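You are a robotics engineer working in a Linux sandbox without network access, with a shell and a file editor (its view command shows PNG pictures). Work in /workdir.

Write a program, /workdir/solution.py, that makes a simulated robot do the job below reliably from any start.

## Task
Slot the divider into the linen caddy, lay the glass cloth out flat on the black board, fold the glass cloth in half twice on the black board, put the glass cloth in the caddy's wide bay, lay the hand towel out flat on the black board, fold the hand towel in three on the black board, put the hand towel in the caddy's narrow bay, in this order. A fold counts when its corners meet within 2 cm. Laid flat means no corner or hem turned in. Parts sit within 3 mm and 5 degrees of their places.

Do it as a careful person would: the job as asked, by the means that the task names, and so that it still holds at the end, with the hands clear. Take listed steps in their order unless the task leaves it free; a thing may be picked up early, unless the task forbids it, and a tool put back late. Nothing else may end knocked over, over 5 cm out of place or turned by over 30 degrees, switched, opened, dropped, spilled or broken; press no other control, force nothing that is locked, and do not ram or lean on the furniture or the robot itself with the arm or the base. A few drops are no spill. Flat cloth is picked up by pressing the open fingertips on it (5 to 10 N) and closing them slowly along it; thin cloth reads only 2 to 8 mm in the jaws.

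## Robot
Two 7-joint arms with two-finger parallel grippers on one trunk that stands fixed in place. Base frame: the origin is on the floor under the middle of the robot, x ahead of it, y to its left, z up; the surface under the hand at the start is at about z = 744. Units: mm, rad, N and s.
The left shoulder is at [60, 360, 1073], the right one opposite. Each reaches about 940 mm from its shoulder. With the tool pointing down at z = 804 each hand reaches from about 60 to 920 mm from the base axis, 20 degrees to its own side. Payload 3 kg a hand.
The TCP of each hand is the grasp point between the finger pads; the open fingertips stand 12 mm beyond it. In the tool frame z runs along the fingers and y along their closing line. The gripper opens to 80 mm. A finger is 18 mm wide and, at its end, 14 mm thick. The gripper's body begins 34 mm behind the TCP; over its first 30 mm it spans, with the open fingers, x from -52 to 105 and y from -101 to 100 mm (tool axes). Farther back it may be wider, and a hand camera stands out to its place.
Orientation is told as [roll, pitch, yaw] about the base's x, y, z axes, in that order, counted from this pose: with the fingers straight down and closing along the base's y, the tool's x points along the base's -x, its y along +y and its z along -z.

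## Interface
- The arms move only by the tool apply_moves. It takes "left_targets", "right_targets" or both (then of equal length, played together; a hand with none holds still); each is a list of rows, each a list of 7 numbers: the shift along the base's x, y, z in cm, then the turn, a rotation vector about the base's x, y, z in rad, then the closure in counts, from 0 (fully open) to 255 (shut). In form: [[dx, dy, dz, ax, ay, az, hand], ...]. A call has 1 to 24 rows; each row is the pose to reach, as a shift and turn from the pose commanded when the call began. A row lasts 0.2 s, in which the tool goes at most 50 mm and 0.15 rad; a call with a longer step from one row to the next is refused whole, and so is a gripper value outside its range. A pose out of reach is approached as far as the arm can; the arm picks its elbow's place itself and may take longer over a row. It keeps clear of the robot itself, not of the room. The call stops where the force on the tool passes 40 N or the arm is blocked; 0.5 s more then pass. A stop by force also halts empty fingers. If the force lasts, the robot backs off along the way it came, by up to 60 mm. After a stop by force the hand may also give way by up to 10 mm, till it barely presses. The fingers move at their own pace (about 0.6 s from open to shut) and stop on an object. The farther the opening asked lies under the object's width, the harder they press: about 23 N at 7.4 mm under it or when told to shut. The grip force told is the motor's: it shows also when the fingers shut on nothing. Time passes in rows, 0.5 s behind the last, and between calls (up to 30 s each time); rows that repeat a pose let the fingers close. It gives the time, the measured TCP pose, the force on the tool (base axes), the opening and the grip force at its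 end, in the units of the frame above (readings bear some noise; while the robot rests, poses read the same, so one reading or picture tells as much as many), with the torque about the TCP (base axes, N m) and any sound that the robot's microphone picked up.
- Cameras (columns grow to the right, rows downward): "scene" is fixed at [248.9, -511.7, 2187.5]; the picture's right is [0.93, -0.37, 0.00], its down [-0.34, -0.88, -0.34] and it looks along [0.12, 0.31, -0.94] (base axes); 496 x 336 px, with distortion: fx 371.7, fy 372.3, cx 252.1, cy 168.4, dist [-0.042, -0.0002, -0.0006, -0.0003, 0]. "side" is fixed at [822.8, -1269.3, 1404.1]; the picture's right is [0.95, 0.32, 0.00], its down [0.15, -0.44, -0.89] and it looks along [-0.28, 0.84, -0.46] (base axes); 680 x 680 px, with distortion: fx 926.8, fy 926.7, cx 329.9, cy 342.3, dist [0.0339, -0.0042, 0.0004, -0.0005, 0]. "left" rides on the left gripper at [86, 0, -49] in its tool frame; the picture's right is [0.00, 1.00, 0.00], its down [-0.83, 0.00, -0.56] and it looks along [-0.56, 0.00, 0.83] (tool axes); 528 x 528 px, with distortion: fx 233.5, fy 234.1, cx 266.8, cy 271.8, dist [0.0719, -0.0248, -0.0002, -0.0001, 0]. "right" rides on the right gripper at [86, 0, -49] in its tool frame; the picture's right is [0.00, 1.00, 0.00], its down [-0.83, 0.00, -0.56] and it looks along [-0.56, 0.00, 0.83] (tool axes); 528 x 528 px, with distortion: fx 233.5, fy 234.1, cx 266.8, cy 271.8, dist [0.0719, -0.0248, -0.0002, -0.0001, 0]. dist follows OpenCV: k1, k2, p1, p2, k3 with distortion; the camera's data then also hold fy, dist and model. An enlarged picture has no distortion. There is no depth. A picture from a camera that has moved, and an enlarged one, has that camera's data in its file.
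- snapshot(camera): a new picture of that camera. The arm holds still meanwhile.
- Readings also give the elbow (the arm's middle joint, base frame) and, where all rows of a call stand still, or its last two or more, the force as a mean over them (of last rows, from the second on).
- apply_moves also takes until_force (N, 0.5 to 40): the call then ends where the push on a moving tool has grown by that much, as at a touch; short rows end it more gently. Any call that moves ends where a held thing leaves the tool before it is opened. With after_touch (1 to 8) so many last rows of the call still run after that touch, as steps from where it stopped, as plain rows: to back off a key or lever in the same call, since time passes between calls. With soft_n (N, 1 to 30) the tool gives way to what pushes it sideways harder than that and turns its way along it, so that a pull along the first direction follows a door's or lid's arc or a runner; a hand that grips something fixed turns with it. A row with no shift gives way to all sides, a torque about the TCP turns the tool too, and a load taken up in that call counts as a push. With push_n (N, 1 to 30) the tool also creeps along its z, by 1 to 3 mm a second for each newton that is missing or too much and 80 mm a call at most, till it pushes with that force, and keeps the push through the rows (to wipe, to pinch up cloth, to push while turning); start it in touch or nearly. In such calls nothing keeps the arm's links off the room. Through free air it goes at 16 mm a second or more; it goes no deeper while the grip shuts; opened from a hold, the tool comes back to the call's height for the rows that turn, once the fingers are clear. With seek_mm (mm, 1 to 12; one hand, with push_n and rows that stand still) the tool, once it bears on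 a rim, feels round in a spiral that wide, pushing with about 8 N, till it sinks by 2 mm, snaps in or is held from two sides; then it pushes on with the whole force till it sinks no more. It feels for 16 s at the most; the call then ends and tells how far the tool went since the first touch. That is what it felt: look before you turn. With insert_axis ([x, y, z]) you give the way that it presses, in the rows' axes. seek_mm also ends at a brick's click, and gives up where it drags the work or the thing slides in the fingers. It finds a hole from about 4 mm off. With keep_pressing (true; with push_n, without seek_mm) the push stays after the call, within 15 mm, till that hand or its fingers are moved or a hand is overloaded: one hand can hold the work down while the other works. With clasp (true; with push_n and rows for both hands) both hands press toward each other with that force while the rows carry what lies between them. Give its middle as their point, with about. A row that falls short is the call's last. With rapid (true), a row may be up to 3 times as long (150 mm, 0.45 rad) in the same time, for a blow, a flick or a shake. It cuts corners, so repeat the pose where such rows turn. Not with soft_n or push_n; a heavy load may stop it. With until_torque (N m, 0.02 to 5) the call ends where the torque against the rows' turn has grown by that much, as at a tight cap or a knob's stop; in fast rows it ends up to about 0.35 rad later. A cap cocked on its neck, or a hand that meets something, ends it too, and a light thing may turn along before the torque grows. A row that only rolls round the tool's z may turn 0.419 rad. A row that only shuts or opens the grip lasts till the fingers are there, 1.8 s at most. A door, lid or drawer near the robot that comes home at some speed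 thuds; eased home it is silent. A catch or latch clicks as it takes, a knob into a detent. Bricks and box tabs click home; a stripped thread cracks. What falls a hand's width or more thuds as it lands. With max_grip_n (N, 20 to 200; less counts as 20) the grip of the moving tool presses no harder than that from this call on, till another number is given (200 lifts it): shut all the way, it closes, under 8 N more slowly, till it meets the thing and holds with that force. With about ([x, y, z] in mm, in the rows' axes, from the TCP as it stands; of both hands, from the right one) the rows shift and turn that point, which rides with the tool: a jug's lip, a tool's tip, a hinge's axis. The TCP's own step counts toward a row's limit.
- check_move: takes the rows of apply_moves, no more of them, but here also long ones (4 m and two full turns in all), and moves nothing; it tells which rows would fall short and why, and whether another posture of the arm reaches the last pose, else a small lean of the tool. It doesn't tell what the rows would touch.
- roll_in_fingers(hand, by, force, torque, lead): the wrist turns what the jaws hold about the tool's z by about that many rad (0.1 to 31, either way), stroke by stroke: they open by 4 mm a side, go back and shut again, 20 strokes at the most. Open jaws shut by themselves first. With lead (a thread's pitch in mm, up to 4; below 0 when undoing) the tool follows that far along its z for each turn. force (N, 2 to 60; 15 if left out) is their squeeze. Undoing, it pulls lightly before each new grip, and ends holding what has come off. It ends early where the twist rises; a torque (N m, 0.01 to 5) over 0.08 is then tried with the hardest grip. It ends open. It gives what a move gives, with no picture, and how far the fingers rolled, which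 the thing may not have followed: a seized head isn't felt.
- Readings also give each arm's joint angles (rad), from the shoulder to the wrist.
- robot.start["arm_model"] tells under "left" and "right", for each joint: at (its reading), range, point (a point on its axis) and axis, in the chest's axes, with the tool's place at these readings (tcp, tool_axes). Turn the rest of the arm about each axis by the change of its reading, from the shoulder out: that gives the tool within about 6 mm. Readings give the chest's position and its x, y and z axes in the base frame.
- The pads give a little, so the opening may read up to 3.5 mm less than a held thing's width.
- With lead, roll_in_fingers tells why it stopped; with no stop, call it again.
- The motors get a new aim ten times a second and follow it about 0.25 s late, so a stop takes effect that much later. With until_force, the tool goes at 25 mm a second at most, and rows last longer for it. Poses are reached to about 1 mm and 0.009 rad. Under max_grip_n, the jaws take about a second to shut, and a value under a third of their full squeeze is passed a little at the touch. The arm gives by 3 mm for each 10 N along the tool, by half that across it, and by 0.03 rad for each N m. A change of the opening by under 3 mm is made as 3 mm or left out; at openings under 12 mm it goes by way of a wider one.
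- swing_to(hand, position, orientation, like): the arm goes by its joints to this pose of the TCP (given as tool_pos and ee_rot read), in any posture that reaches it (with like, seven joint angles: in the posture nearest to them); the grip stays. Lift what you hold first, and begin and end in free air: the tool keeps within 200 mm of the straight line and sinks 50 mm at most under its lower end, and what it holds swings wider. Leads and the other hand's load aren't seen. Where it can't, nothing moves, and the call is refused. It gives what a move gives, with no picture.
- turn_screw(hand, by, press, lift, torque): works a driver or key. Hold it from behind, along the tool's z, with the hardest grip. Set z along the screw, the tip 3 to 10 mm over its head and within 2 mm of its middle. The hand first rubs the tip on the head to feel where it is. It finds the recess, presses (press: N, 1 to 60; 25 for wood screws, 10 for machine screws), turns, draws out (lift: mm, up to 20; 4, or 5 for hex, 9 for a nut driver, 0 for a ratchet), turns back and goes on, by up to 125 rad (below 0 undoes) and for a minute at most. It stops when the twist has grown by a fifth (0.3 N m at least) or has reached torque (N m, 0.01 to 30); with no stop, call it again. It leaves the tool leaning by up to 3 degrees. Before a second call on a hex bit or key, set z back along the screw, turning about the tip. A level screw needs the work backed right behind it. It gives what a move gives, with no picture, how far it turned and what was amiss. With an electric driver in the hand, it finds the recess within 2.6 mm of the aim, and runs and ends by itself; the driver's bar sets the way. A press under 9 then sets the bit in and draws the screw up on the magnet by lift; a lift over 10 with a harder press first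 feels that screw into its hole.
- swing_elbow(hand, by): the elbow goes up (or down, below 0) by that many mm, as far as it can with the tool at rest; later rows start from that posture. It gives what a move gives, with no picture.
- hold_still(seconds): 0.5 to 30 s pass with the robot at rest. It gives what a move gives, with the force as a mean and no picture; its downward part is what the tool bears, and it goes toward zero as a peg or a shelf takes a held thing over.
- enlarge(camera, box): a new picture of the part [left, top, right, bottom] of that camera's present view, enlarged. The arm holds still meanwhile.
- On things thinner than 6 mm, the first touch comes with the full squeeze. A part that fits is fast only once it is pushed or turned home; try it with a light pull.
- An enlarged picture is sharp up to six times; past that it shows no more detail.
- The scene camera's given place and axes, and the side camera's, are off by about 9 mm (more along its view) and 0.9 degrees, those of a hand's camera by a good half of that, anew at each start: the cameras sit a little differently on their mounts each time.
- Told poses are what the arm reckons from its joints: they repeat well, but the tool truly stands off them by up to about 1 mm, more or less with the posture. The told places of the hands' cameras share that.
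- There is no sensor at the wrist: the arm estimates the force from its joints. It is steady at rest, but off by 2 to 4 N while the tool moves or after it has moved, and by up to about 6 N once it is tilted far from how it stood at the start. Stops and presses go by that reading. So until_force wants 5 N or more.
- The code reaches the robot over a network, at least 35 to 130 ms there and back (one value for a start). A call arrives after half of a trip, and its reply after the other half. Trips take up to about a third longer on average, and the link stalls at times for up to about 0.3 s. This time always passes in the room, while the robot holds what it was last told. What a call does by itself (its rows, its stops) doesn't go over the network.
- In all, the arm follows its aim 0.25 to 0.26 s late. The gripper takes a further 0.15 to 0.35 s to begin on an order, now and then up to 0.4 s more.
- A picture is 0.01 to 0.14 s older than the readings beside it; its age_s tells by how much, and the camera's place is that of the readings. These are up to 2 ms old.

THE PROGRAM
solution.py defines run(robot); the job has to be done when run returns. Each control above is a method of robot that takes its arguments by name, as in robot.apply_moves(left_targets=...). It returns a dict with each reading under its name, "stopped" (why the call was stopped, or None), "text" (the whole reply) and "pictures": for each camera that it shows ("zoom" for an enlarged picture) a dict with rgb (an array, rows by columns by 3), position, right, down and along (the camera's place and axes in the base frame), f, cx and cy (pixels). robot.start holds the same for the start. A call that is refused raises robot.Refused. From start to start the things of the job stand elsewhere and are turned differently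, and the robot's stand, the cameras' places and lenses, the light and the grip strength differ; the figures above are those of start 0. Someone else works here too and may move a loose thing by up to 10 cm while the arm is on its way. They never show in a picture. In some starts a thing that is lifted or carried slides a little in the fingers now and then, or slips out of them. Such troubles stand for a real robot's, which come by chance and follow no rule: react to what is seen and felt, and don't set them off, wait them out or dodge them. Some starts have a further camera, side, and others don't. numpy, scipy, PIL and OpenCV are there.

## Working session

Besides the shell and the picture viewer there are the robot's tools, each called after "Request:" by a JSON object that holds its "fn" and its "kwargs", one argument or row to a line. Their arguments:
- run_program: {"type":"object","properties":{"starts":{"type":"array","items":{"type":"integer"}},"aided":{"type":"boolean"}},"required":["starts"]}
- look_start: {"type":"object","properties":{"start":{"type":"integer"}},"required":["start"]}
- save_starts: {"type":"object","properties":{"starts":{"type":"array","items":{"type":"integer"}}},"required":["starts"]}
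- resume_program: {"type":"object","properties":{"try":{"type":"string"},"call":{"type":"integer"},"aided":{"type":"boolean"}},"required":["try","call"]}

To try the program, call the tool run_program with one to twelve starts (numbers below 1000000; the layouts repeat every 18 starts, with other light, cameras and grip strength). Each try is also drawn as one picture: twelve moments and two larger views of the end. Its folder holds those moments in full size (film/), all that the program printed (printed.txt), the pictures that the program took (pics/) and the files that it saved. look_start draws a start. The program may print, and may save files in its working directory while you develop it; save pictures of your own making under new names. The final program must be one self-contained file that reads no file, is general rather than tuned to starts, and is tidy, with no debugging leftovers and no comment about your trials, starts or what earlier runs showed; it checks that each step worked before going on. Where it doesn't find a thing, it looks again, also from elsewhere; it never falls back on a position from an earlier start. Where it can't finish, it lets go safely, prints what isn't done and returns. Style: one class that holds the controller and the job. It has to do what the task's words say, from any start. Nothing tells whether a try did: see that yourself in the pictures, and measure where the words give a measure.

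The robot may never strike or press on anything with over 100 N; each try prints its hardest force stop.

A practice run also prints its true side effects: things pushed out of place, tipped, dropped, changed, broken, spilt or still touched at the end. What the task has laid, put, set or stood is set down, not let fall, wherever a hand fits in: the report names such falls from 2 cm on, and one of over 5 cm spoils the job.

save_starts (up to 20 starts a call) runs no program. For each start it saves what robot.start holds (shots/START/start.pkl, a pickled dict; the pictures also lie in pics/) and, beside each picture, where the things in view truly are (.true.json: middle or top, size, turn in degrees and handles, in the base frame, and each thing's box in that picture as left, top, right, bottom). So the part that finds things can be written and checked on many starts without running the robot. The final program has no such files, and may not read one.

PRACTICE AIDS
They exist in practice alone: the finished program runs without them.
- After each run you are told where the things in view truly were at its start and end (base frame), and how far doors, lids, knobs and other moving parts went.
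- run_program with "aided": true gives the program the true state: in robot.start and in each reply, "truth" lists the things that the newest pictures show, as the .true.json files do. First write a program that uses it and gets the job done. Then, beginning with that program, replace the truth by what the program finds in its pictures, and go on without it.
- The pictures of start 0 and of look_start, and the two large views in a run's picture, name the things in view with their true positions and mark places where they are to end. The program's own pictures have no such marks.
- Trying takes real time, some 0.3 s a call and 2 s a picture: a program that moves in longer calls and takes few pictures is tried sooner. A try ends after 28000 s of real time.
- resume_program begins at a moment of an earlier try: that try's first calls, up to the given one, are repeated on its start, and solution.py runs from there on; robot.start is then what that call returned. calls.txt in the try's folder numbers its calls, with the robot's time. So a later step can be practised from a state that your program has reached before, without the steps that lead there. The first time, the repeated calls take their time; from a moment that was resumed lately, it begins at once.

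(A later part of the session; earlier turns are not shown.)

```bash
cd /workdir && cat src/f_spread.py src/i_job.py src/dev.py exp/e21.py exp/e24.py exp/e20.py
```

```text
    # ------------------------------------------------------------------ spreading

    def room(self, xy, overhang=25.0):
        """How far points are from the caddy, the other cloth and from hanging too far over the table's edge."""
        gaps = [overhang - self.table.outside(xy), self.caddy.outside(xy)]
        return np.min(gaps + [self.heap.outside(xy)] if self.heap else gaps, axis=0)

    def strain(self, hand, xy):
        """How far points on the table lie outside the ring in which a hand works upright."""
        span = np.linalg.norm(xy - self.shoulder[hand][:2], axis=-1)
        return np.maximum(span - 760, 0) + np.maximum(305 - span, 0)

    def pair_strain(self, left, right):
        """The same for both hands at once, and how far each is in the way of the other's arm."""
        total = 0.0
        for hand, own, other in (("left", left, right), ("right", right, left)):
            arm = own - self.shoulder[hand][:2]
            wrist = own - 220 * arm / np.linalg.norm(arm, axis=-1, keepdims=True)
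            total += self.strain(hand, own) + 0.5 * np.maximum(190 - np.linalg.norm(other - wrist, axis=-1), 0)
        return total

    def plan_place(self, depth, width, final):
        """Where to lay a sheet: its first side leads away from the robot, and each hand reaches its two corners.

        A final place has to be on the board; at any other, one of the sheet's ends should suit both hands.
        """
        ticks = np.linspace(-1, 1, 41) * (100 if final else 200)
        middles = self.board.world(np.stack(np.meshgrid(ticks, ticks), -1).reshape(-1, 1, 2))
        best = None
        for turned in np.arange(-14, 17) * 0.05:
            sheet = Frame(np.zeros(2), self.board.yaw + turned, np.array([depth, width]))
            corners = middles + sheet.corners()
            grips = middles + sheet._replace(size=sheet.size - (16, 2 * HEM_INSET)).corners()
            rim = np.concatenate([corners, (corners + np.roll(corners, 1, axis=1)) / 2], axis=1)
            overhang = self.board.outside(corners)
            room = np.concatenate([self.room(rim), self.room(corners[:, ::3] - 60 * sheet.axes[0], np.inf) + 30], axis=1)
            strain = np.concatenate([self.strain("right", grips[:, :2]), self.strain("left", grips[:, 2:])], axis=1)
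            cost = ((strain ** 2).sum(axis=1) / 80 + 0.3 * np.maximum(60 - room, 0).max(axis=1)
                    + 0.03 * np.linalg.norm(middles[:, 0] - self.board.middle, axis=1))
            if final:
                cost += (0.02 * np.maximum(overhang + 35, 0) ** 2 + 10 * np.maximum(overhang + 18, 0)).sum(axis=1)
                cost += 30 * abs(turned - 0.05) + 3 * np.maximum(np.abs(self.board.local(corners[:, ::3])[..., 1]) - 175, 0).sum(axis=1)
            else:
                cost += 0.002 * (np.maximum(overhang + 25, 0) ** 2).sum(axis=1) + 2 * np.maximum(50 - room, 0).sum(axis=1)
                cost += np.min([self.pair_strain(grips[:, a], grips[:, a ^ 1]) for a in range(4)], axis=0) + 8 * abs(turned)
            if best is None or cost.min() < best[0]:
                best = cost.min(), sheet._replace(middle=middles[np.argmin(cost), 0])
        return best[1]

    def plan_trail(self, hand, length):
        """Where one hand starts and ends drawing the cloth out, so that each end comes to lie by one hand."""
        ticks = np.arange(-300, 301, 20.0)
        middles = self.board.world(np.stack(np.meshgrid(ticks, ticks), -1).reshape(-1, 1, 2))
        best = None
        for turned in np.arange(0, 8) * 0.1:
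            way = SIDE[hand] * normal_of(heading(self.board.yaw + turned))
            line = middles + np.linspace(-length / 2, length / 2, 7)[:, None] * way
            start = line[:, 0] - 70 * way
            cost = (self.strain(hand, line[:, -1]) + self.strain(OTHER[hand], line[:, 0])
                    + 3 * np.maximum(np.linalg.norm(start - self.shoulder[hand][:2], axis=1) - 840, 0)
                    + np.maximum(150 - self.room(line), 0).sum(axis=1) / 2 + np.maximum(50 - self.room(start), 0)
                    + 0.2 * np.linalg.norm(middles[:, 0] - self.board.middle, axis=1) + 20 * turned)
            k = np.argmin(cost)
            if best is None or cost[k] < best[0]:
                best = cost[k], start[k], line[k, -1]
        return best[1:]

    def set_down(self, hands, away=(0.0, 0.0)):
        """Let go; what still hangs from the hands is first taken over the board and lowered onto it."""
        if any(self.holds(h) and self.tcp(h)[2] > BOARD_Z + 80 for h in hands):
            shift = at_height(self.board.middle - np.mean([self.tcp(h)[:2] for h in hands], axis=0), 0.0)
            self.move([{h: Pose(self.tcp(h) + shift) for h in hands},
                       {h: Pose(at_height(self.tcp(h) + shift, RIM_Z - 10)) for h in hands}], 35.0)
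        self.let_go(hands, away)

    def trail(self, cloth, hand):
        """Lift the cloth by the tip that a hand holds and draw it out, so that a corner trails; returns where to."""
        length = np.hypot(cloth.long, cloth.short) - 20
        start, end = self.plan_trail(hand, length)
        top, pose = BOARD_Z + length + 20, self.pose(hand)
        twist = np.clip(pose.yaw - self.bearing(hand, pose.at), -1.2, 1.2)
        points = [at_height(0.8 * pose.at[:2] + 0.2 * start, top - 100), at_height(start, top), at_height(start, top - 40),
                  at_height(end + 0.15 * (start - end), BOARD_Z + 70), at_height(end, BOARD_Z + 22)]
        self.move([{hand: Pose(at, self.bearing(hand, at) + twist)} for at in points], 42.0)
        self.set_down([hand], 15 * unit(end - start))
        return end + unit(start - end) * length / 2

    def fetch(self, cloth, outline):
        """Take a cloth out of the caddy by the part that is farthest from its edges and the walls; returns where to."""
        hand, ring = self.hand_for(self.caddy.middle), outline.points.astype(np.float32)
        spots = [bay.world(np.array(share) * (bay.size / 2 - (75, 25))) for bay in map(self.bay, (GLASS_CLOTH, HAND_TOWEL))
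                 for share in product(np.linspace(-1, 1, 7), repeat=2)]
        nips = {hand: Nip(max(spots, key=lambda xy: cv2.pointPolygonTest(ring, xy.tolist(), True)), self.caddy.axes[0], 70.0)}
        for _, poses in sorted(self.pinch_stances(nips, 10.0), key=lambda option: option[0])[:1]:
            if not self.travel(self.over(nips, poses, 90)) and self.pinch(nips, poses, 40.0, 160 * UP):
                return self.trail(cloth, hand)
        return outline.middle

    def plan_single(self, cloth, outline, tips):
        """How one hand best takes the tip that is likeliest a corner: the tip, its nip and the pose."""
        options = [((0.4 + tip.square + 0.5 * (tip.angle < 1.3) + 0.003 * np.linalg.norm(tip.at - outline.middle))
                    * np.exp(-0.3 * tip.misses - 0.25 * cost - 0.03 * abs(poses[hand].yaw - self.bearing(hand, tip.at))
                             - 0.002 * self.strain(hand, self.board.middle)), [tip], {hand: nip}, poses)
                   for tip in tips for nip in self.nips(cloth, outline, tip) for hand in HANDS
                   for cost, poses in self.pinch_stances({hand: nip}, cloth.layer)]
        if not options:
            raise Trouble("no part of the %s can be pinched" % cloth.name)
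        return max(options, key=lambda option: option[0])[1:]

    def held_stance(self, points, yaws):
        """A stance for hands that hold cloth, with yaws as near to the wanted ones as the wrists allow."""
        twists = {h: SIDE[h] * (yaws[h] - self.bearing(h, points[h])) for h in points}
        return self.stance(points, {h: yaws[h] + SIDE[h] * (np.clip(twists[h], YAW_RANGE[0] + 0.05, YAW_RANGE[1] - 0.05) - twists[h])
                                    for h in points})

    def plan_hang(self, poses, stretch, place, thickness):
        """The stages from two pinches up till the cloth hangs free, those that lay it on a place, and their cost.

        It is laid away from the robot, and dragged a little as it touches, which turns its lowest hem out.
        """
        first = {h: fingertips(poses[h])[:2] for h in HANDS}
        centre, across = (first["left"] + first["right"]) / 2, first["left"] - first["right"]
        swing = wrap(place.yaw + np.pi / 2 - angle_of(across))
        drop, end = place.size[0] - HEM_LIP, place.size[0] / 2 - HEM_LIP
        low = HEM_FOOT + 0.7 * thickness

        def stage(middle, z, share=1.0):
            half = (np.linalg.norm(across) + share * stretch) / 2 * heading(angle_of(across) + share * swing)
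            return self.held_stance({h: at_height(middle + SIDE[h] * half, BOARD_Z + z) for h in HANDS},
                                    {h: poses[h].yaw + share * swing for h in HANDS})

        for drag in (100.0, 75.0, 50.0, 30.0, 10.0):
            touch = end - drop - drag - 10
            start = place.world([(touch - 25, SIDE[h] * place.size[1] / 2) for h in HANDS])
            if (start[:, 0].min() > 215 and all(np.linalg.norm(xy - self.shoulder[h][:2]) > 240 for h, xy in zip(HANDS, start))
                    and stage(start.mean(axis=0), drop + 30) and stage(place.world((touch, 0)), drop)):
                break
        up = [stage(centre + share * (start.mean(axis=0) - centre), rise * (drop + 30), share)
              for share, rise in ((0.0, 0.25), (0.15, 0.65), (0.4, 0.9), (0.7, 1.0), (1.0, 1.0))]
        down = [stage(place.world((x, 0)), z)
                for x, z in ((touch, drop), (touch + 45 + drag, drop - 45), (end - 40, low + 28), (end, low))]
        if not all(up + down):
            return None, None, np.inf
        wrung = max(abs(poses[h].yaw + swing - last[h].yaw) for h in HANDS for last in down)
        return up, down, 1.5 * wrung + 0.3 * abs(swing) + (100 - drag) / 200

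    def plan_pair(self, cloth, outline, tips, length, place):
        """How to hang the cloth by two tips that are at most a length apart, and lay it on a place; or None."""
        choices = []
        for left, right in (tips, tips[::-1]):
            across = unit(left.at - right.at)
            if abs(wrap(angle_of(across) - np.pi / 2)) < 2.0:
                choices += [({"left": a, "right": b}, across) for a in self.nips(cloth, outline, left, -across)
                            for b in self.nips(cloth, outline, right, across)]
        slack = np.clip(length - np.linalg.norm(tips[0].at - tips[1].at), 0, 15)
        best = None
        for nips, across in sorted(choices, key=lambda choice: sum(nip.cost for nip in choice[0].values())):
            if best and sum(nip.cost for nip in nips.values()) > best.cost - 0.3:
                break
            gathered = sum(0.3 * nip.opening * abs(nip.closing @ across) for nip in nips.values())
            for cost, poses in self.pinch_stances(nips, cloth.layer):
                if best is None or cost < best.cost:
                    up, down, awkward = self.plan_hang(poses, slack - gathered, place, cloth.layer)
                    cost += awkward + max(60 - self.arm_gap(poses), 0) / 40
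                    if up and (best is None or cost < best.cost):
                        best = Hang(cost, tips, nips, poses, up, down, place)
        return best

    def hang_out(self, cloth, plan):
        """Lift the cloth by what the two hands hold and lay it down; returns where it is then."""
        self.move(plan.up)
        if all(map(self.holds, HANDS)):
            self.dbg("taut", fold=not plan.tips)
            self.move(plan.down, 34.0)
        holding = [h for h in HANDS if self.holds(h)]
        if len(holding) == 1 and self.tcp(holding[0])[2] > TRAVEL_Z:
            self.move([{OTHER[holding[0]]: self.rest_pose(OTHER[holding[0]])}])
            return self.trail(cloth, holding[0])
        way, self.held = plan.place.axes[0], list(plan.place.corners()[1:3]) * (1 if plan.tips else 3)
        where = (self.tcp("left") + self.tcp("right"))[:2] / 2 - 0.45 * plan.place.size[0] * way
        self.log("laid", plan.place, [(self.width(h), np.linalg.norm(self.pose(h).lean)) for h in HANDS])
        by_hem = all(abs(self.axes(h)[:2, 1] @ way) > 0.85 and self.width(h) < 2 * cloth.layer for h in HANDS)
        if self.tcp("left")[2] < RIM_Z and (by_hem or not plan.tips):
            self.lay_hem(HANDS, way)
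        else:
            self.move([self.shifted(HANDS, at_height(10 * way, -10))])
            self.set_down(HANDS, 12 * way)
        return where if holding else None

    def flat_corners(self, cloth, outline):
        """The cloth's corners if it lies flat with all its corners and hems out, else None."""
        corners, blunt = outline.corners(self.board.yaw)
        sides = side_lengths(corners)
        errors = sides - np.roll([cloth.long, cloth.short] * 2, int(sides[0] < sides[1]))
        skew = np.linalg.norm(corners[0] - corners[2]) - np.linalg.norm(corners[1] - corners[3])
        self.log("flat?", errors, skew, blunt, outline.strays(corners), outline.area / cloth.long / cloth.short, self.board.outside(outline.points).max())
        if (-16 < errors.min() and errors.max() < 18 and abs(skew) < 20 and blunt < 7 and outline.strays(corners) < 18
                and outline.area > 0.95 * cloth.long * cloth.short):
            return corners
        return None

    def likely_hems(self, cloth, outline, tips):
        """Pairs of tips that a whole, uncovered hem seems to join: (likelihood, the two tips, the hem's length)."""
        oblong = outline.area > 0.72 * cloth.long * cloth.short

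        def corner_like(tip):
            least = 0.6 if tip.angle < 1.4 else 0.35 if tip.angle < 1.8 else 0.25 if oblong else 0.08
            return (least + (1 - least) * tip.square) * np.exp(-0.3 * tip.misses)

        for one, two in combinations(tips, 2):
            for length in (cloth.short, cloth.long):
                error = np.linalg.norm(one.at - two.at) - length
                leeway = 20 if error > 0 else 14 + 24 * (2 - one.square - two.square)
                odds = corner_like(one) * corner_like(two) * np.exp(-(error / leeway) ** 2)
                if odds > 0.02:
                    shown = trace_edge(outline.view, one.at, two.at, BOARD_Z + cloth.layer, 8)[1]
                    odds *= np.exp(-np.sum(~shown) / 6)
                    if odds > (0.02 if oblong else 0.1):
                        yield odds, (one, two), length

    def best_hang(self, cloth, outline, pairs):
        """The most promising way to hang the cloth, of pairs as likely_hems gives them; or None."""
        places, best = {}, (0.0, None)
        for odds, tips, length in sorted(pairs, key=lambda pair: -pair[0]):
            if odds > best[0]:
                if length not in places:
                    places[length] = self.plan_place(cloth.long if length == cloth.short else cloth.short, min(length, cloth.long + 50),
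                                                     length == cloth.short)
                plan = self.plan_pair(cloth, outline, tips, length, places[length])
                self.log("option", odds, [t.at for t in tips], length, plan and plan.cost)
                if plan and odds * np.exp(-0.15 * plan.cost) > best[0]:
                    best = odds * np.exp(-0.15 * plan.cost), plan
        return best[1]

    def spread(self, cloth, near=None):
        """Lay a cloth out flat on the board, where it can be folded; returns its outline and the first fold.

        A heap is drawn out by one tip and then stretched between its two ends, which bares a hem. Hung by the
        corners of a bare hem, the cloth falls open; the last time, that is a short hem.
        """
        shunned, trailed, most_open, stalled = [], False, 0.0, 0
        for attempt in range(self.tries):
            outline = self.find_cloth(cloth, near)
            corners = self.flat_corners(cloth, outline)
            tips = [tip._replace(misses=count_near(shunned, tip.at)) for tip in outline.tips() if self.caddy.outside(tip.at) > 15]
            if not tips or self.caddy.outside(outline.middle) < 0:
                near, trailed, most_open = self.fetch(cloth, outline), True, 0.0
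                continue
            self.dbg("look", outline=outline.points, tips=[(t.at, unit(t.edges[0] + t.edges[1]), t.square) for t in tips], cloth=cloth.name)
            if corners is not None and self.board.outside(outline.points).max() < 0:
                plan = self.plan_fold(cloth, np.roll(corners, np.argmax(side_lengths(corners)), axis=0), 2)
                self.log("first fold", plan and plan.cost)
                if plan:
                    return outline, plan
            share = outline.area / (cloth.long * cloth.short)
            stalled = 0 if share > min(1.05 * most_open, 0.8) else stalled + 1
            most_open = max(most_open, share)
            pairs = [(odds * 0.5 ** ((length == cloth.long) + sum(count_near(self.held, tip.at) for tip in pair)), pair, length)
                     for odds, pair, length in self.likely_hems(cloth, outline, tips) if stalled < 2]
            if trailed:
                ends = sorted(combinations(tips, 2), key=lambda p: -np.linalg.norm(p[0].at - p[1].at) - 25 * (p[0].square + p[1].square))
                pairs += [(odds, pair, np.hypot(cloth.long, cloth.short)) for odds, pair in zip((0.2, 0.12), ends)]
            hang = self.best_hang(cloth, outline, pairs)
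            tried, nips, poses = hang[1:4] if hang else self.plan_single(cloth, outline, tips)
            self.dbg("pair", nips={h: tuple(n) for h, n in nips.items()})
            if self.travel(self.over(nips, poses, 70)) or not self.pinch(nips, poses, 4.0 if share > 0.7 else 9.0,
                                                                         (30 if hang else 100) * UP):
                shunned, near = shunned + [tip.at for tip in tried], outline.middle
            elif hang:
                shunned, near, trailed = [], self.hang_out(cloth, hang), False
            else:
                shunned, self.held, near, trailed, most_open = [], [], self.trail(cloth, *nips), True, 0.0
        raise Trouble("the %s would not lie flat" % cloth.name)

    # ------------------------------------------------------------------ the job

    def release(self):
        """Park the empty hands, and set down whatever the others still hold."""
        holding = list(filter(self.holds, HANDS))
        for hand in set(HANDS).difference(holding):
            if self.tcp(hand)[2] < TRAVEL_Z:
                self.let_go([hand])
            if holding:
                self.move([{hand: self.rest_pose(hand)}])
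        if holding:
            self.set_down(holding)

    def put_away(self, cloth, done):
        """Spread, fold and stow a cloth, beginning anew if a step has gone wrong; done counts the steps that hold."""
        near, before = None, len(done)
        for attempt in range(self.rounds):
            del done[before:]
            try:
                outline, first = self.spread(cloth, near)
                done.append("spread")
                near = outline.middle
                if self.fold(cloth, outline, first, attempt % 3 < 2):
                    packet = self.fold_again(cloth, first.place)
                    done.append("folded")
                    self.stow(cloth, packet)
                    done.append("stowed")
                    return
            except (Trouble, self.robot.Refused) as trouble:
                self.log("TROUBLE", trouble)
                near = None
                self.release()
        raise Trouble("the %s has been tried %d times" % (cloth.name, attempt + 1))

    def work(self):
        done = []
        try:
            self.find_workplace()
            self.fit_divider()
            done.append("fitted")
            for cloth in (GLASS_CLOTH, HAND_TOWEL):
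                self.heap = None
                self.put_away(cloth, done)
            self.travel({})
        except (Trouble, self.robot.Refused) as trouble:
            print("Stopped because %s. Not done: %s." % (trouble, "; ".join(STEPS[len(done):])))
            self.release()
            self.travel({})

import time, pickle, traceback, json
SX=[565.0,598.6,427.3,406.1,672.8,473.4,507.5,462.2,483.9,519.6,600.4,652.7,624.2,567.9,403.9,617.8,408.6,547.0]
np.set_printoptions(precision=1,suppress=True,linewidth=200)
CAP=[1e9]
class Spy:
    def __init__(s,robot):
        s.r=robot;s.start=robot.start;s.Refused=robot.Refused;s.truth={};s.n=0;s.t0=time.time();s.t=robot.start.get('time_s',0);s.f=open('log.txt','w');s.g=open('texts.txt','w');s.last=robot.start;s.note(robot.start)
    def note(s,o):
        for x in o.get('truth') or []: s.truth[x['name']]=x
        if 'time_s' in o: s.t=o['time_s'];s.last=o
    def log(s,*a): print('[%d %.0f|%.0f]'%(s.n,s.t,time.time()-s.t0),*a,file=s.f,flush=True)
    def __getattr__(s,name):
        def call(**kw):
            if time.time()-s.t0>CAP[0]: raise TimeoutError
            o=getattr(s.r,name)(**kw);s.n+=1;s.note(o)
            print('#',s.n,name,{k:(v if 'targets' not in k else (len(v),np.round(v[-1],2).tolist())) for k,v in kw.items()},'\n',o['text'],file=s.g,flush=True)
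            for n in('glass cloth','hand towel'):
                if n in s.truth: print('T',n,s.truth[n]['own_corners'],file=s.g,flush=True)
            if o.get('stopped'): s.log('STOPPED',o['stopped'])
            for c,p in (o.get('pictures') or {}).items():
                q=dict(p);q['rgb']=cv2.imencode('.png',p['rgb'][:,:,::-1])[1]
                pickle.dump(dict(pic=q,cam=kw.get('camera'),truth=s.truth,state={k:v for k,v in s.last.items() if k not in('pictures','truth','text','arm_model')},extra=s.extra()),open('p%04d.pkl'%s.n,'wb'))
            return o
        return call
class Dev(LinenJob):
    def __init__(s,robot):
        spy=Spy(robot);spy.extra=lambda:{k:(tuple(v) if isinstance(v,tuple) else v) for k,v in vars(s).items() if k in('mount','board','caddy','table','slot','tint','heap')}
        if 'arm_model' not in robot.start:
            spy.start=dict(robot.hold_still(seconds=.5));spy.note(spy.start);spy.start['arm_model']={h:{'point':[[60,360*SIDE[h],0]]} for h in HANDS}
        super().__init__(spy);s.log=spy.log;s.T=spy.truth
        s.k=int(np.argmin(np.abs(np.array(SX)-spy.start['left_tool_pos'][0])))
    fine=False;more=1.;tries=7;rounds=3;leeway=40;cur='glass cloth';sidepics=()
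    def dbg(s,tag,**kw):
        if tag in('tilted','opened','stroked'):
            if not s.fine:return
            s.robot.snapshot(camera='left')
        t=s.T.get(s.cur)
        s.log('DBG',tag,{k:(round(v,2) if isinstance(v,float) else v) for k,v in kw.items() if k not in('outline','tips','nips','cloth','corners')},*( (np.array(t['own_corners']).astype(int).tolist(),t['lies_open']) if t else ()))
        pickle.dump(dict(tag=tag,n=s.robot.n,truth=t,**kw),open('d%04d_%s.pkl'%(s.robot.n,tag.replace(' ','_')),'wb'))
        if tag in s.sidepics:
            hs=[h for h in HANDS if s.opening[h]==0] or HANDS;c=np.mean([s.tcp(h) for h in hs],0)
            s.zoom(c-[0,0,(c[2]-BOARD_Z)/4],max(130,.6*(c[2]-BOARD_Z),np.linalg.norm(s.tcp(hs[0])-c)+50))
    def put_away(s,c,d): s.cur=c.name;return super().put_away(c,d)
    def restore(s):
        for k,v in CTX.items():
            if isinstance(v,tuple): v=Frame(np.array(v[0]),v[1],np.array(v[2]))
            elif isinstance(v,dict): v={a:np.array(b) for a,b in v.items()}
            setattr(s,k,v)
        s.tint=s.tint or {c:np.ones(3) for c in('left','right','scene')};s.slot=s.slot or 23.
        for h in HANDS:
            s.opening[h]=0. if s.width(h)<16 else s.width(h)
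    def zoom(s,at,r=110,cam='side'):
        try:
            if not hasattr(s,'sv'): s.sv=View(s.robot.snapshot(camera=cam)['pictures'][cam])
            s.enlarged(cam,s.sv,np.array([at[:2],at[:2]]),np.array([at[2]-r*.6,at[2]+r*.3]),r)
        except Exception: pass
    def jaws(s,hs=HANDS,r=95):
        for h in hs: s.robot.enlarge(camera=h,box=[264-r,375-r,264+r,375+r])
    def own(s,n): return np.array(s.T[n]['own_corners'])
def run(robot):
    j=Exp(robot)
    try: j.main()
    except Exception: j.log('EXC',traceback.format_exc())
    j.log('END')
def _see(s,tag,pic=True):
    if not pic: s.robot.snapshot(camera='scene')
    else:
        hs=s.watch;c=np.mean([s.tcp(h) for h in hs],0);s.zoom(at_height(c,min(c[2],790)),70 if len(hs)==1 else np.linalg.norm(s.tcp(hs[0])-c)+30)
    s.dbg('see',what=tag,at=[fingertips(s.pose(h)).round() for h in HANDS])
Dev.see=_see;Dev.watch=HANDS
VAR=0
CAP[0]=5400
class Exp(Dev):
    sidepics=();tries=9;rounds=2;leeway=80
    def fold(s,c,o,p,w):
        global PINCH_PUSH
        PINCH_PUSH=(9.5,7.)[s.k%2]
        try: return super().fold(c,o,p,w)
        finally: PINCH_PUSH=7.
    def main(s):
        s.work()
VAR=2
class Exp(Dev):
    sidepics=('taut','laid');tries=1;rounds=1;leeway=800
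    def rel(s,tag,P=None):
        P=P or {h:fingertips(s.pose(h)) for h in HANDS};ac=unit((P['left']-P['right'])[:2]);out=[]
        for p in s.own(s.cur):
            h='left' if (p-(P['left']+P['right'])/2)[:2]@ac>0 else 'right';d=p-P[h];a=-d[:2]@normal_of(ac)
            out.append('%s%+4.0f/%3.0f'%(h[0],np.hypot(a,d[2]) if tag=='hang' else a,SIDE[h]*d[:2]@ac))
        s.log('REL %6s'%tag,*out,'w',[(s.width(h),s.state[h+'_finger_force']) for h in HANDS])
    def lay_hem(s,*a): s.dbg('laid');s.rel('laid');super().lay_hem(*a);s.rel('free')
    def dbg(s,tag,**k):
        if tag=='taut':s.rel('hang')
        super().dbg(tag,**k)
    def seq(s,c,plan,order,op,rows):
        nips={h:n._replace(opening=op) for h,n in plan.nips.items()};P={h:at_height(n.at,744) for h,n in nips.items()}
        s.travel(s.over(nips,plan.poses,40));s.rel('before',P)
        for h in order:
            hs=HANDS if h=='both' else [h];s.press({h:nips[h] for h in hs},{h:plan.poses[h] for h in hs},6.,rows);s.rel(h,P)
        s.move([s.shifted(HANDS,30*UP)]);s.rel('lift');s.hang_out(c,plan)
    def main(s):
        global CREASE_INSET
        s.restore();c=GLASS_CLOTH;s.robot.snapshot(camera='scene');own=s.own(c.name)
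        op,off,CREASE_INSET,hemfirst,rows=[(60,7,25,0,[0,0]),(60,7,25,1,[0,0]),(70,7,25,2,[0,0]),(50,7,25,2,[0,0]),(70,7,25,0,[0,0,14,0,0])][VAR%10]
        s.more=off-.5*loft(c,4)
        o=s.find_cloth(c,np.array([500.,-290]),380.,2);fr=Frame.around(o.points);cs=o.corners(fr.yaw+np.pi/2*np.argmax(fr.size))[0]
        plan=s.plan_fold(c,cs,4);s.log('REL cost',plan.cost)
        order=sorted(HANDS,key=lambda h:np.linalg.norm(plan.nips[h].at-own.mean(0)[:2]),reverse=not hemfirst)
        s.seq(c,plan,['both'] if hemfirst==2 else order,op,rows)
VAR=0
class Exp(Dev):
    sidepics=('taut','peeled','laid');tries=1;rounds=1;leeway=80
    def lay_hem(s,*a):
        s.dbg('laid');super().lay_hem(*a)
    def fold(s,c,o,p,w):
        global PINCH_PUSH
        PINCH_PUSH=8.
        try: return super().fold(c,o,p,w)
        finally: PINCH_PUSH=7.
    def main(s):
        s.restore();c=(GLASS_CLOTH,HAND_TOWEL)[VAR//10];s.cur=c.name
        if VAR//10: s.heap=None
        s.put_away(c,[])
```

```bash
cd /workdir && cat src/d_look.py src/b2_cloth.py src/h_stow.py
```

```text
    # ------------------------------------------------------------------ looking

    def picture(self, camera):
        """A new view, its colours scaled so that the board is neutral and the table's green reads 100."""
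        view = View(self.robot.snapshot(camera=camera)["pictures"][camera], self.mount.get(camera), self.tint.get(camera, 1.0))
        if self.tint:
            rgb = view.rgb
            top = is_green(cv2.blur(rgb, (5, 5))) & prism_mask(view, self.table, TABLE_Z, TABLE_Z)
            if top.sum() > 200:
                view.gain = view.gain * 100 / np.percentile(rgb[top][:, 1], 60)
        return view

    def enlarged(self, camera, view, points, z, margin):
        """A closer view of the part of a view that holds these points."""
        pixels = np.vstack([view.pixels(points + margin * heading(a), z) for a in np.arange(8) * np.pi / 4])
        box = np.concatenate([np.clip(pixels.min(axis=0), 0, view.size), np.clip(pixels.max(axis=0), 0, view.size)])
        reply = self.robot.enlarge(camera=camera, box=[int(v) for v in box])
        return View(reply["pictures"]["zoom"], self.mount.get(camera), view.gain)

    def view_pose(self, hand, target, height, twists=(0.0, 0.5, -0.5)):
        """A pose from which a hand's camera looks down on a place, and how far it has to stand off."""
        bearing = self.bearing(hand, target)
        for back in (0, -40, 40, -80, 80, -120, 120, -160, 160, 200, 240, 280, 320, 360, 400, 450, 500, 600):
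            for tilt in (0.35, 0.2, 0.05):
                for yaw in bearing - SIDE[hand] * np.array(twists):
                    eye = target - heading(yaw) * height * np.tan(0.37 - tilt) - heading(bearing) * back
                    aside = back * np.cos(yaw - bearing) / height
                    pose = self.camera_pose(hand, at_height(eye, BOARD_Z + height), yaw, tilt - 0.8 * np.arctan(aside))
                    if self.reaches(hand, pose):
                        return pose, float(np.linalg.norm(eye - target))
        raise Trouble("no view of a place from the %s hand" % hand)

    def look(self, hand, target, height, twists=(0.0, 0.5, -0.5)):
        self.travel({hand: self.view_pose(hand, target, height, twists)[0]})
        return self.picture(hand)

    def overview(self):
        self.travel({})
        return self.picture("scene")

    def find_workplace(self):
        """Find table, board and caddy, and true up the hand cameras on the board's edges."""
        scene = self.overview()
        self.table, rough, self.caddy = survey(scene)
        for hand, place in (("right", (550, -350)), ("right", (550, -650)), ("left", (550, 100))):
            if rough is None or self.caddy is None:
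                table, board, caddy = survey(self.look(hand, np.array(place), 560))
                self.table, rough, self.caddy = self.table or table, rough or board, self.caddy or caddy
        if rough is None or self.caddy is None:
            raise Trouble("the board or the caddy isn't seen")
        shots = [(hand, self.robot.start["pictures"][hand]) for hand in HANDS]
        for hand, offset, height, twist in (("left", (0, 0), 430, 0.0), ("left", (-170, 170), 230, 1.2),
                                            ("left", (60, 190), 260, -1.0), ("right", (0, 0), 430, 0.0),
                                            ("right", (-170, 130), 220, 1.4), ("right", (170, -170), 220, 2.4),
                                            ("right", (170, -170), 220, -1.2)):
            shots.append((hand, self.look(hand, rough.world(offset), height, (twist,)).picture))
        self.tint = {hand: tint_of([View(p, self.mount[hand]) for h, p in shots if h == hand], rough) for hand in HANDS}
        self.tint["scene"] = tint_of([scene], rough)
        self.board, self.mount, misfit = calibrate(shots, rough, self.mount, self.tint)
        self.log("calibrated", self.board, misfit, self.tint)
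        if misfit > 1:
            raise Trouble("the board's edges aren't seen clearly")
        shift = self.board.corners()[2] - rough.corners()[2]
        self.table = self.table._replace(middle=self.table.middle + shift, yaw=self.board.yaw)
        self.caddy = self.squared(self.caddy._replace(middle=self.caddy.middle + shift))

    @staticmethod
    def squared(caddy):
        """A rough footprint of the caddy with its true size, the first side along the slot."""
        return caddy.facing(caddy.yaw + np.pi / 2 * np.argmin(caddy.size))._replace(size=CADDY_SIZE)

    def level(self, xy, margin=0.0):
        """The height of what lies under the highest of some points."""
        return BOARD_Z if np.min(self.board.outside(xy)) < margin else TABLE_Z

    def hand_for(self, xy):
        return min(HANDS, key=lambda hand: np.linalg.norm(xy - self.shoulder[hand][:2]))

    def above(self, hand, frame, z, yaw=None):
        """The pose over a thing's middle with the jaws across its first side, as near to a yaw as can be."""
        yaw = self.bearing(hand, frame.middle) - 0.5 * SIDE[hand] if yaw is None else yaw
        at = at_height(frame.middle, z)
        return Pose(at, min(self.yaws(hand, at, frame.yaw), key=lambda y: abs(y - yaw)), 80.0, self.lean_for(hand, at))

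    def look_along(self, hand, frame):
        """A view from over a thing's first axis that shows both its ends."""
        pose = self.above(hand, frame, RIM_Z + 270)
        at = pose.at - at_height(50 * heading(pose.yaw), 0.0)
        self.travel({hand: pose._replace(at=at, lean=self.lean_for(hand, at))})
        return self.picture(hand)

    def find_caddy(self):
        """Measure the caddy from straight above; returns the view."""
        for attempt in range(5):
            view = self.look_along(self.hand_for(self.caddy.middle), self.caddy)
            caddy, support = fit_box(view, self.caddy, (110.0, 40.0, 10.0, 4.0), CADDY_LOOKS)
            self.log("caddy", caddy, support.tolist())
            moved = np.linalg.norm(caddy.middle - self.caddy.middle)
            if support.max(axis=1).min() >= 10:
                self.caddy = caddy
                if moved < 25 and (support.min() >= 6 or attempt > 1):
                    return view
            else:
                self.caddy = self.squared(survey(self.overview())[2] or self.caddy)
        raise Trouble("the caddy isn't seen clearly")

    def find_cloth(self, cloth, near=None, height=470.0, layers=1):
        """The cloth's outline, seen from above by a hand; it is sought near a place first, then everywhere."""
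        places = [near, None] + [self.table.world((x, y)) for y in (450, 0, -450) for x in (-120, 120)]
        for place in places[near is None:]:
            if place is None:
                rough = Outline.find(self.overview(), cloth, self.table, self.caddy)
                if rough is None:
                    continue
                place = rough.middle
            for rise in (0.0, 50.0, 90.0):
                hand = min(HANDS, key=lambda h: self.view_pose(h, place, height + rise)[1]
                           + 0.05 * np.linalg.norm(place - self.shoulder[h][:2]))
                view = self.look(hand, place, height + rise)
                outline = Outline.find(view, cloth, self.table, self.caddy, layers)
                other = Outline.find(view, HAND_TOWEL, self.table, self.caddy) if cloth is GLASS_CLOTH else None
                if other and (other.whole or self.heap is None):
                    self.heap = Frame.around(other.points)
                if outline is None:
                    break
                place = Frame.around(outline.points).middle
                if outline.whole:
                    close = self.enlarged(hand, view, outline.points, BOARD_Z, 25.0)
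                    self.untwist()
                    return Outline.find(close, cloth, self.table, self.caddy, layers) or outline
        raise Trouble("the %s isn't seen" % cloth.name)

def prism_mask(view, frame, low, high):
    """The pixels that a box with this footprint covers."""
    rim = np.vstack([points for _, _, points, _ in frame_sides(frame, 15.0, 0.0)])
    pixels = np.vstack([view.pixels(rim, z) for z in (low, high)])
    hull = cv2.convexHull(np.clip(pixels, -20000, 20000).round().astype(np.int32))
    return cv2.fillConvexPoly(np.zeros(view.size[::-1], np.uint8), hull, 1) > 0


def cloth_likeness(rgb, cloth):
    """For each pixel, above 0 where it has the cloth's colours; the table's green is taken to read 100."""
    red, green, blue = np.moveaxis(rgb, -1, 0)
    if cloth is HAND_TOWEL:
        return (blue - np.maximum(red, green)) / (blue + 12) - 0.2
    scarlet = (red - green - 2 * np.abs(green - blue)) / (red + 12)
    pale = np.minimum((red + green) / 200 - 0.92, 3 * (0.24 - np.ptp(rgb, axis=-1) / (rgb.max(axis=-1) + 1)))
    pale = np.minimum(pale, 3 * (0.12 - greenness(rgb)))
    return np.maximum(np.maximum(scarlet - 0.25, pale), np.minimum(red / 100 - 0.9, scarlet))


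def cloth_shade(rgb, cloth):
    """A shade that drops sharply from the cloth to the board, in light and in shadow."""
    if cloth is HAND_TOWEL:
        return 1.5 * cloth_likeness(rgb, cloth)
    return np.log(rgb[..., 0] + 8) + 1.5 * np.maximum(redness(rgb) - 0.1, 0)


def trace_edge(view, start, end, z, slack):
    """Follow the plainest edge that leads from within slack of one place to within slack of another.

    Returns its points, 3 mm apart, and for each whether an edge shows there.
    """
    along = unit(end - start)
    runs, offsets = np.arange(0, np.linalg.norm(end - start)), np.arange(-45.0, 46.0)
    grid = start + runs[:, None, None] * along + offsets[:, None] * normal_of(along)
    slope = np.abs(ndimage.gaussian_filter(np.log(view.colours(grid, z)[..., 2] + 8), (2.0, 1.0), order=(0, 1)))[::3]
    cost = -np.minimum(slope / 0.03, 1) - 0.3 * np.minimum(slope / 0.2, 1)
    cost[[0, -1]] += 1000 * (np.abs(offsets) > slack)
    total, steps = cost[0], []
    for row in cost[1:]:
        options = np.stack([np.r_[np.inf, total[:-1]] + 0.12, total, np.r_[total[1:], np.inf] + 0.12])
        steps.append(options.argmin(axis=0) - 1)
        total = options.min(axis=0) + row
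    path = [int(np.argmin(total))]
    for step in steps[::-1]:
        path.append(path[-1] + step[path[-1]])
    cells = np.arange(len(path)), path[::-1]
    return grid[::3][cells], slope[cells] > 0.018


class Outline:
    """The outline of a lying cloth, anticlockwise in steps of 1 mm."""

    def __init__(self, view, pixels, z, whole):
        points = view.on_level(pixels, z)
        area = cv2.contourArea(points.astype(np.float32), oriented=True)
        loop = np.vstack([points, points[:1]])[::1 if area > 0 else -1]
        run = np.concatenate([[0], np.cumsum(np.linalg.norm(np.diff(loop, axis=0), axis=1))])
        self.points = np.stack([np.interp(np.arange(0, run[-1]), run, loop[:, k]) for k in (0, 1)], -1)
        self.view, self.z, self.area, self.whole = view, z, abs(area), whole
        moments = cv2.moments(self.points.astype(np.float32))
        self.middle = np.array([moments["m10"], moments["m01"]]) / moments["m00"]

    @staticmethod
    def find(view, cloth, table, caddy, layers=1):
        """The cloth's outline on the table or in the caddy; None if the view doesn't show it."""
        likeness = cloth_likeness(cv2.GaussianBlur(view.rgb, (0, 0), 0.7), cloth)
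        allowed = prism_mask(view, table._replace(size=table.size - 10), TABLE_Z, TABLE_Z)
        likeness -= 0.18 * (cloth is GLASS_CLOTH) * prism_mask(view, caddy._replace(size=caddy.size + 10), TABLE_Z, RIM_Z)
        height, width = allowed.shape
        last_row = min(view.centre[1] + view.last_row * view.focal[1], height)
        allowed[int(last_row):] = False
        likeness = cv2.resize(np.where(allowed, likeness, -0.3).astype(np.float32), None, fx=2, fy=2)
        mask = largest(opened(ndimage.binary_fill_holes(closed(opened(likeness > 0, 1), 3)), 2))
        if mask.sum() < 300:
            return None
        contour = max(cv2.findContours(mask.astype(np.uint8), cv2.RETR_EXTERNAL, cv2.CHAIN_APPROX_NONE)[0], key=len)
        pixels = ndimage.gaussian_filter1d(contour[:, 0] / 2 - 0.25, 1.5, axis=0, mode="wrap")
        whole = bool(np.all((pixels > 2) & (pixels < (width - 3, last_row - 3))))
        outline = Outline(view, pixels, BOARD_Z + 0.85 * loft(cloth, layers), whole)
        return outline if outline.area > 5000 else None

    def edges_shown(self, view, cloth):
        """For each point of the outline that is in another view, whether the cloth ends near it there too."""
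        along = np.roll(self.points, -8, axis=0) - np.roll(self.points, 8, axis=0)
        grid = self.points[:, None] + np.array([[0.7], [-0.7]]) * normal_of(along.T).T[:, None]
        colours = cv2.blur(view.colours(grid, self.z), (1, 9))
        inner, outer = cloth_shade(colours, cloth).T
        return ((inner > outer + 0.17) & ~is_green(colours[:, 0]))[view.shows(grid, self.z).all(axis=1)]

    def edge(self, index, way, length):
        """The line that fits the outline on one side of a point: a point, its direction, the worst misfit."""
        part = self.points[(index + way * np.arange(length // 5, length)) % len(self.points)]
        middle = part.mean(axis=0)
        along = np.linalg.svd(part - middle, full_matrices=False)[2][0]
        along = along * np.sign(along @ (part[-1] - part[0]))
        return middle, along, float(np.abs((part - middle) @ normal_of(along)).max())

    def wedge(self, index, length):
        """The wedge of two lines at a point: its apex, directions, angle and how far the outline falls short of it."""
        (first, one, rough_one), (second, two, rough_two) = self.edge(index, -1, length), self.edge(index, 1, length)
        angle = float(np.arccos(np.clip(one @ two, -1, 1)))
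        if not 0.7 < angle < 2.3:
            return self.points[index], (one, two), angle, np.inf
        apex = first + one * np.linalg.solve(np.array([one, -two]).T, second - first)[0]
        return apex, (one, two), angle, max(np.linalg.norm(self.points - apex, axis=1).min(), 1.5 * rough_one, 1.5 * rough_two)

    def tips(self):
        """The outline's points; an open corner is sharp and square, between straight hems."""
        def bend(span):
            back, ahead = self.points - np.roll(self.points, span, 0), np.roll(self.points, -span, 0) - self.points
            return wrap(np.arctan2(*ahead.T[::-1]) - np.arctan2(*back.T[::-1]))

        sharp = bend(6) + bend(14) + bend(30)
        tips = []
        for index in np.flatnonzero((sharp == ndimage.maximum_filter1d(sharp, 51, mode="wrap")) & (sharp > 1.8)):
            apex, edges, angle, blunt = self.wedge(index, 28)
            wide = [unit(self.points[(index + way * 50) % len(self.points)] - self.points[index]) for way in (-1, 1)]
            spread = float(np.arccos(np.clip(wide[0] @ wide[1], -1, 1)))
            square = float(np.exp(-((angle - np.pi / 2) / 0.3) ** 2 - ((spread - np.pi / 2) / 0.3) ** 2
                                  - (max(blunt - 1.8, 0) / 1.5) ** 2))
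            tips.append(Tip(apex, edges, spread, square) if square > 0.4 else Tip(self.points[index], wide, spread, square))
        return tips

    def span(self, xy, way, reach=60):
        """From where to where the cloth extends along a line through a point in it, over a finger's width."""
        offsets = self.points - xy
        along = (offsets @ way)[(np.abs(offsets @ normal_of(way)) < 10) & (np.abs(offsets @ way) < reach)]
        if (along < 0).sum() < 16 or (along > 0).sum() < 16:
            return -reach, reach
        return along.min(), along.max()

    def corners(self, yaw):
        """The four corners of a roughly oblong cloth, in the order of a Frame's, and how blunt the worst is."""
        frame = Frame.around(self.points, yaw)
        corners, worst = [], 0.0
        for way in Frame(np.zeros(2), frame.yaw, np.ones(2)).corners():
            index = int(np.argmax(self.points @ way))
            apex = self.wedge(index, 55)[0]
            blunt = np.linalg.norm(self.points - apex, axis=1).min()
            corners.append(apex if blunt < 25 else self.points[index])
            worst = max(worst, blunt)
        return np.array(corners), float(worst)

    def strays(self, corners):
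        """How far the outline strays from the straight lines between corners."""
        ring = corners.astype(np.float32)
        return max(abs(cv2.pointPolygonTest(ring, (float(x), float(y)), True)) for x, y in self.points[::4])


def side_lengths(corners):
    return np.linalg.norm(np.roll(corners, -1, axis=0) - corners, axis=1)

    # ------------------------------------------------------------------ stowing

    def bay(self, cloth):
        """The floor of the wide bay for the glass cloth, of the narrow one for the towel."""
        side = np.sign(self.slot) * (-1 if cloth is GLASS_CLOTH else 1)
        inner = CADDY_SIZE / 2 - CADDY_WALL
        near, far = self.slot + side * DIVIDER_SIZE[1] / 2, side * inner[1]
        return Frame(self.caddy.world((0, (near + far) / 2)), self.caddy.yaw, np.array([2 * inner[0], abs(far - near)]))

    def laying_stages(self, hand, cloth, length, way, yaw):
        """The stages that lay a hanging packet along its bay, in about a direction; None if they are out of reach."""
        bay = self.bay(cloth).facing(angle_of(way))
        yaw, drop = yaw + wrap(bay.yaw - angle_of(way)), length - RIDGE + 10
        end = min(length / 2, bay.size[0] / 2 - 39)
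        foot, low = end - drop - 10, cloth.layers * cloth.layer
        path = (foot, drop + 90), (foot, drop + 8), (foot + 55, drop - 25), (end - 20, low + 28), (end, low)
        stages = [self.stance({hand: at_height(bay.world((x, 0)), CADDY_FLOOR_Z + z)}, {hand: yaw}) for x, z in path]
        return stages if all(stages) else None

    def plan_carry(self, cloth, packet, bite=RIDGE):
        """How to take a folded cloth by an end that has only hems and lay it in its bay; None if it can't be done."""
        hand, length, options = self.hand_for(self.caddy.middle), packet.size[0], []
        thickness = 0.7 * cloth.layers * cloth.layer
        for held in [packet] + [packet.facing(packet.yaw + np.pi)] * (cloth is HAND_TOWEL):
            nips = {hand: Nip.at_edge(held.world((length / 2, 0)), -held.axes[0], bite, thickness, 8.0)}
            for cost, poses in self.pinch_stances(nips, thickness):
                up = [self.stance({hand: at_height(held.world((x, 0)), z)}, {hand: poses[hand].yaw}) for x, z in
                      ((length / 2 - 17, BOARD_Z + 10), (length / 2 - 87, BOARD_Z + 110), (-0.25 * length, RIM_Z + length - 20))]
                for way, laps in product(np.outer((1, -1), self.caddy.axes[0]), (-1, 0, 1)):
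                    swing = wrap(angle_of(way) - held.yaw) + 2 * np.pi * laps
                    down = abs(swing) < 4 and all(up) and self.laying_stages(hand, cloth, length, way, poses[hand].yaw + swing)
                    if down:
                        leans = sum(np.linalg.norm(stage[hand].lean) for stage in up + down + down[-1:] * 3)
                        options.append(Carry(cost + 0.15 * abs(swing) + leans / 2, held, nips, poses, up, way, poses[hand].yaw + swing))
        return min(options, key=lambda plan: plan.cost, default=None)

    def take_packet(self, cloth, plan):
        """Pinch up a packet's end and lift it; False, with the packet lying as before, if too little is held."""
        (hand,), out = plan.nips, plan.packet.axes[0]
        if not self.pinch(plan.nips, plan.poses, 7.0, at_height(-16 * out, 50)):
            return False
        self.dbg("peeled", w=self.width(hand))
        if self.width(hand) > 0.5 * cloth.layers * cloth.layer:
            return True
        self.move(plan.up[:1], 20.0)
        self.open_ridge(hand, out)
        return False

    def open_ridge(self, hand, way):
        """Let go of a ridge at a packet's end: the finger at the hems stays, and the other draws the cloth back flat."""
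        self.grip([hand], [0.0] * 3, push_n=3.0)
        pose, width = self.pose(hand), self.width(hand)
        self.dbg("carry", z=fingertips(pose)[2], f=self.force(hand))
        stages = [{hand: pose._replace(at=pose.at - at_height(gap / 2 * way, 0.5), opening=min(width + gap, 80.0))}
                  for gap in np.linspace(10, RIDGE, 7)]
        self.move(stages[:1] * 2)
        self.move(stages[1:])
        self.dbg("carry", z=fingertips(pose)[2], f=self.force(hand))
        self.move([self.shifted([hand], 100 * UP)])

    def lay_packet(self, cloth, plan):
        """Carry the packet over its bay, follow the caddy if that has been moved, and lay the packet down."""
        (hand,), length = plan.nips, plan.packet.size[0]
        stages = self.laying_stages(hand, cloth, length, plan.way, plan.yaw)
        self.move(plan.up[1:], 30.0)
        for _ in range(3):
            self.move(stages[:1], 30.0)
            if not self.holds(hand):
                raise Trouble("the %s has slipped" % cloth.name)
            view = self.picture(hand)
            caddy, support = fit_box(view, self.caddy, (110.0, 40.0, 10.0, 4.0), CADDY_LOOKS)
            self.dbg("carry", w=self.width(hand), shift=caddy.middle - self.caddy.middle, support=support.tolist())
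            if support.max(axis=1).min() < 8 or np.abs(caddy.corners() - self.caddy.corners()).max() < 9:
                break
            self.caddy = caddy
            stages = self.laying_stages(hand, cloth, length, plan.way, plan.yaw) or stages
        self.go(stages[1:], 20.0)
        self.open_ridge(hand, plan.way)

    def check_stowed(self, cloth, packet):
        """Make sure that the packet lies within its bay and has kept its shape."""
        self.find_caddy()
        bay = self.bay(cloth)
        outline = Outline.find(self.look_along(self.hand_for(bay.middle), bay), cloth, self.table, self.caddy, cloth.layers)
        self.dbg("stowed", over=outline and bay.outside(outline.points).max(), size=outline and Frame.around(outline.points, bay.yaw).size, was=packet.size, area=outline and outline.area / packet.size.prod())
        if outline is None or bay.outside(outline.points).max() > 16 or not 0.85 < outline.area / packet.size.prod() < 1.2:
            raise Trouble("the %s doesn't lie folded in its bay" % cloth.name)

    def stow(self, cloth, packet):
        """Put a folded cloth into its bay; how much of its end is taken changes from one try to the next."""
        size = packet.size
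        for attempt, more in enumerate((2, 10, 6) * 3):
            self.find_caddy()
            outline, corners = self.measure(cloth, packet._replace(size=size).facing(packet.yaw + np.pi / 2), cloth.layers)
            packet = Frame.through(corners).facing(packet.yaw)
            plan = self.plan_carry(cloth, packet, RIDGE + more)
            if plan is None or self.board.outside(corners).max() > -5:
                middle = self.board.world(np.clip(self.board.local(self.caddy.middle), (0, -60), 60))
                packet = self.shove(cloth, packet, cloth.layers, middle, lambda goal: self.plan_carry(cloth, goal))
            elif self.approach(cloth, outline, plan, attempt % 3 < 2) and self.take_packet(cloth, plan):
                self.lay_packet(cloth, plan)
                return self.check_stowed(cloth, packet)
        raise Trouble("the folded %s can't be taken up whole" % cloth.name)
```

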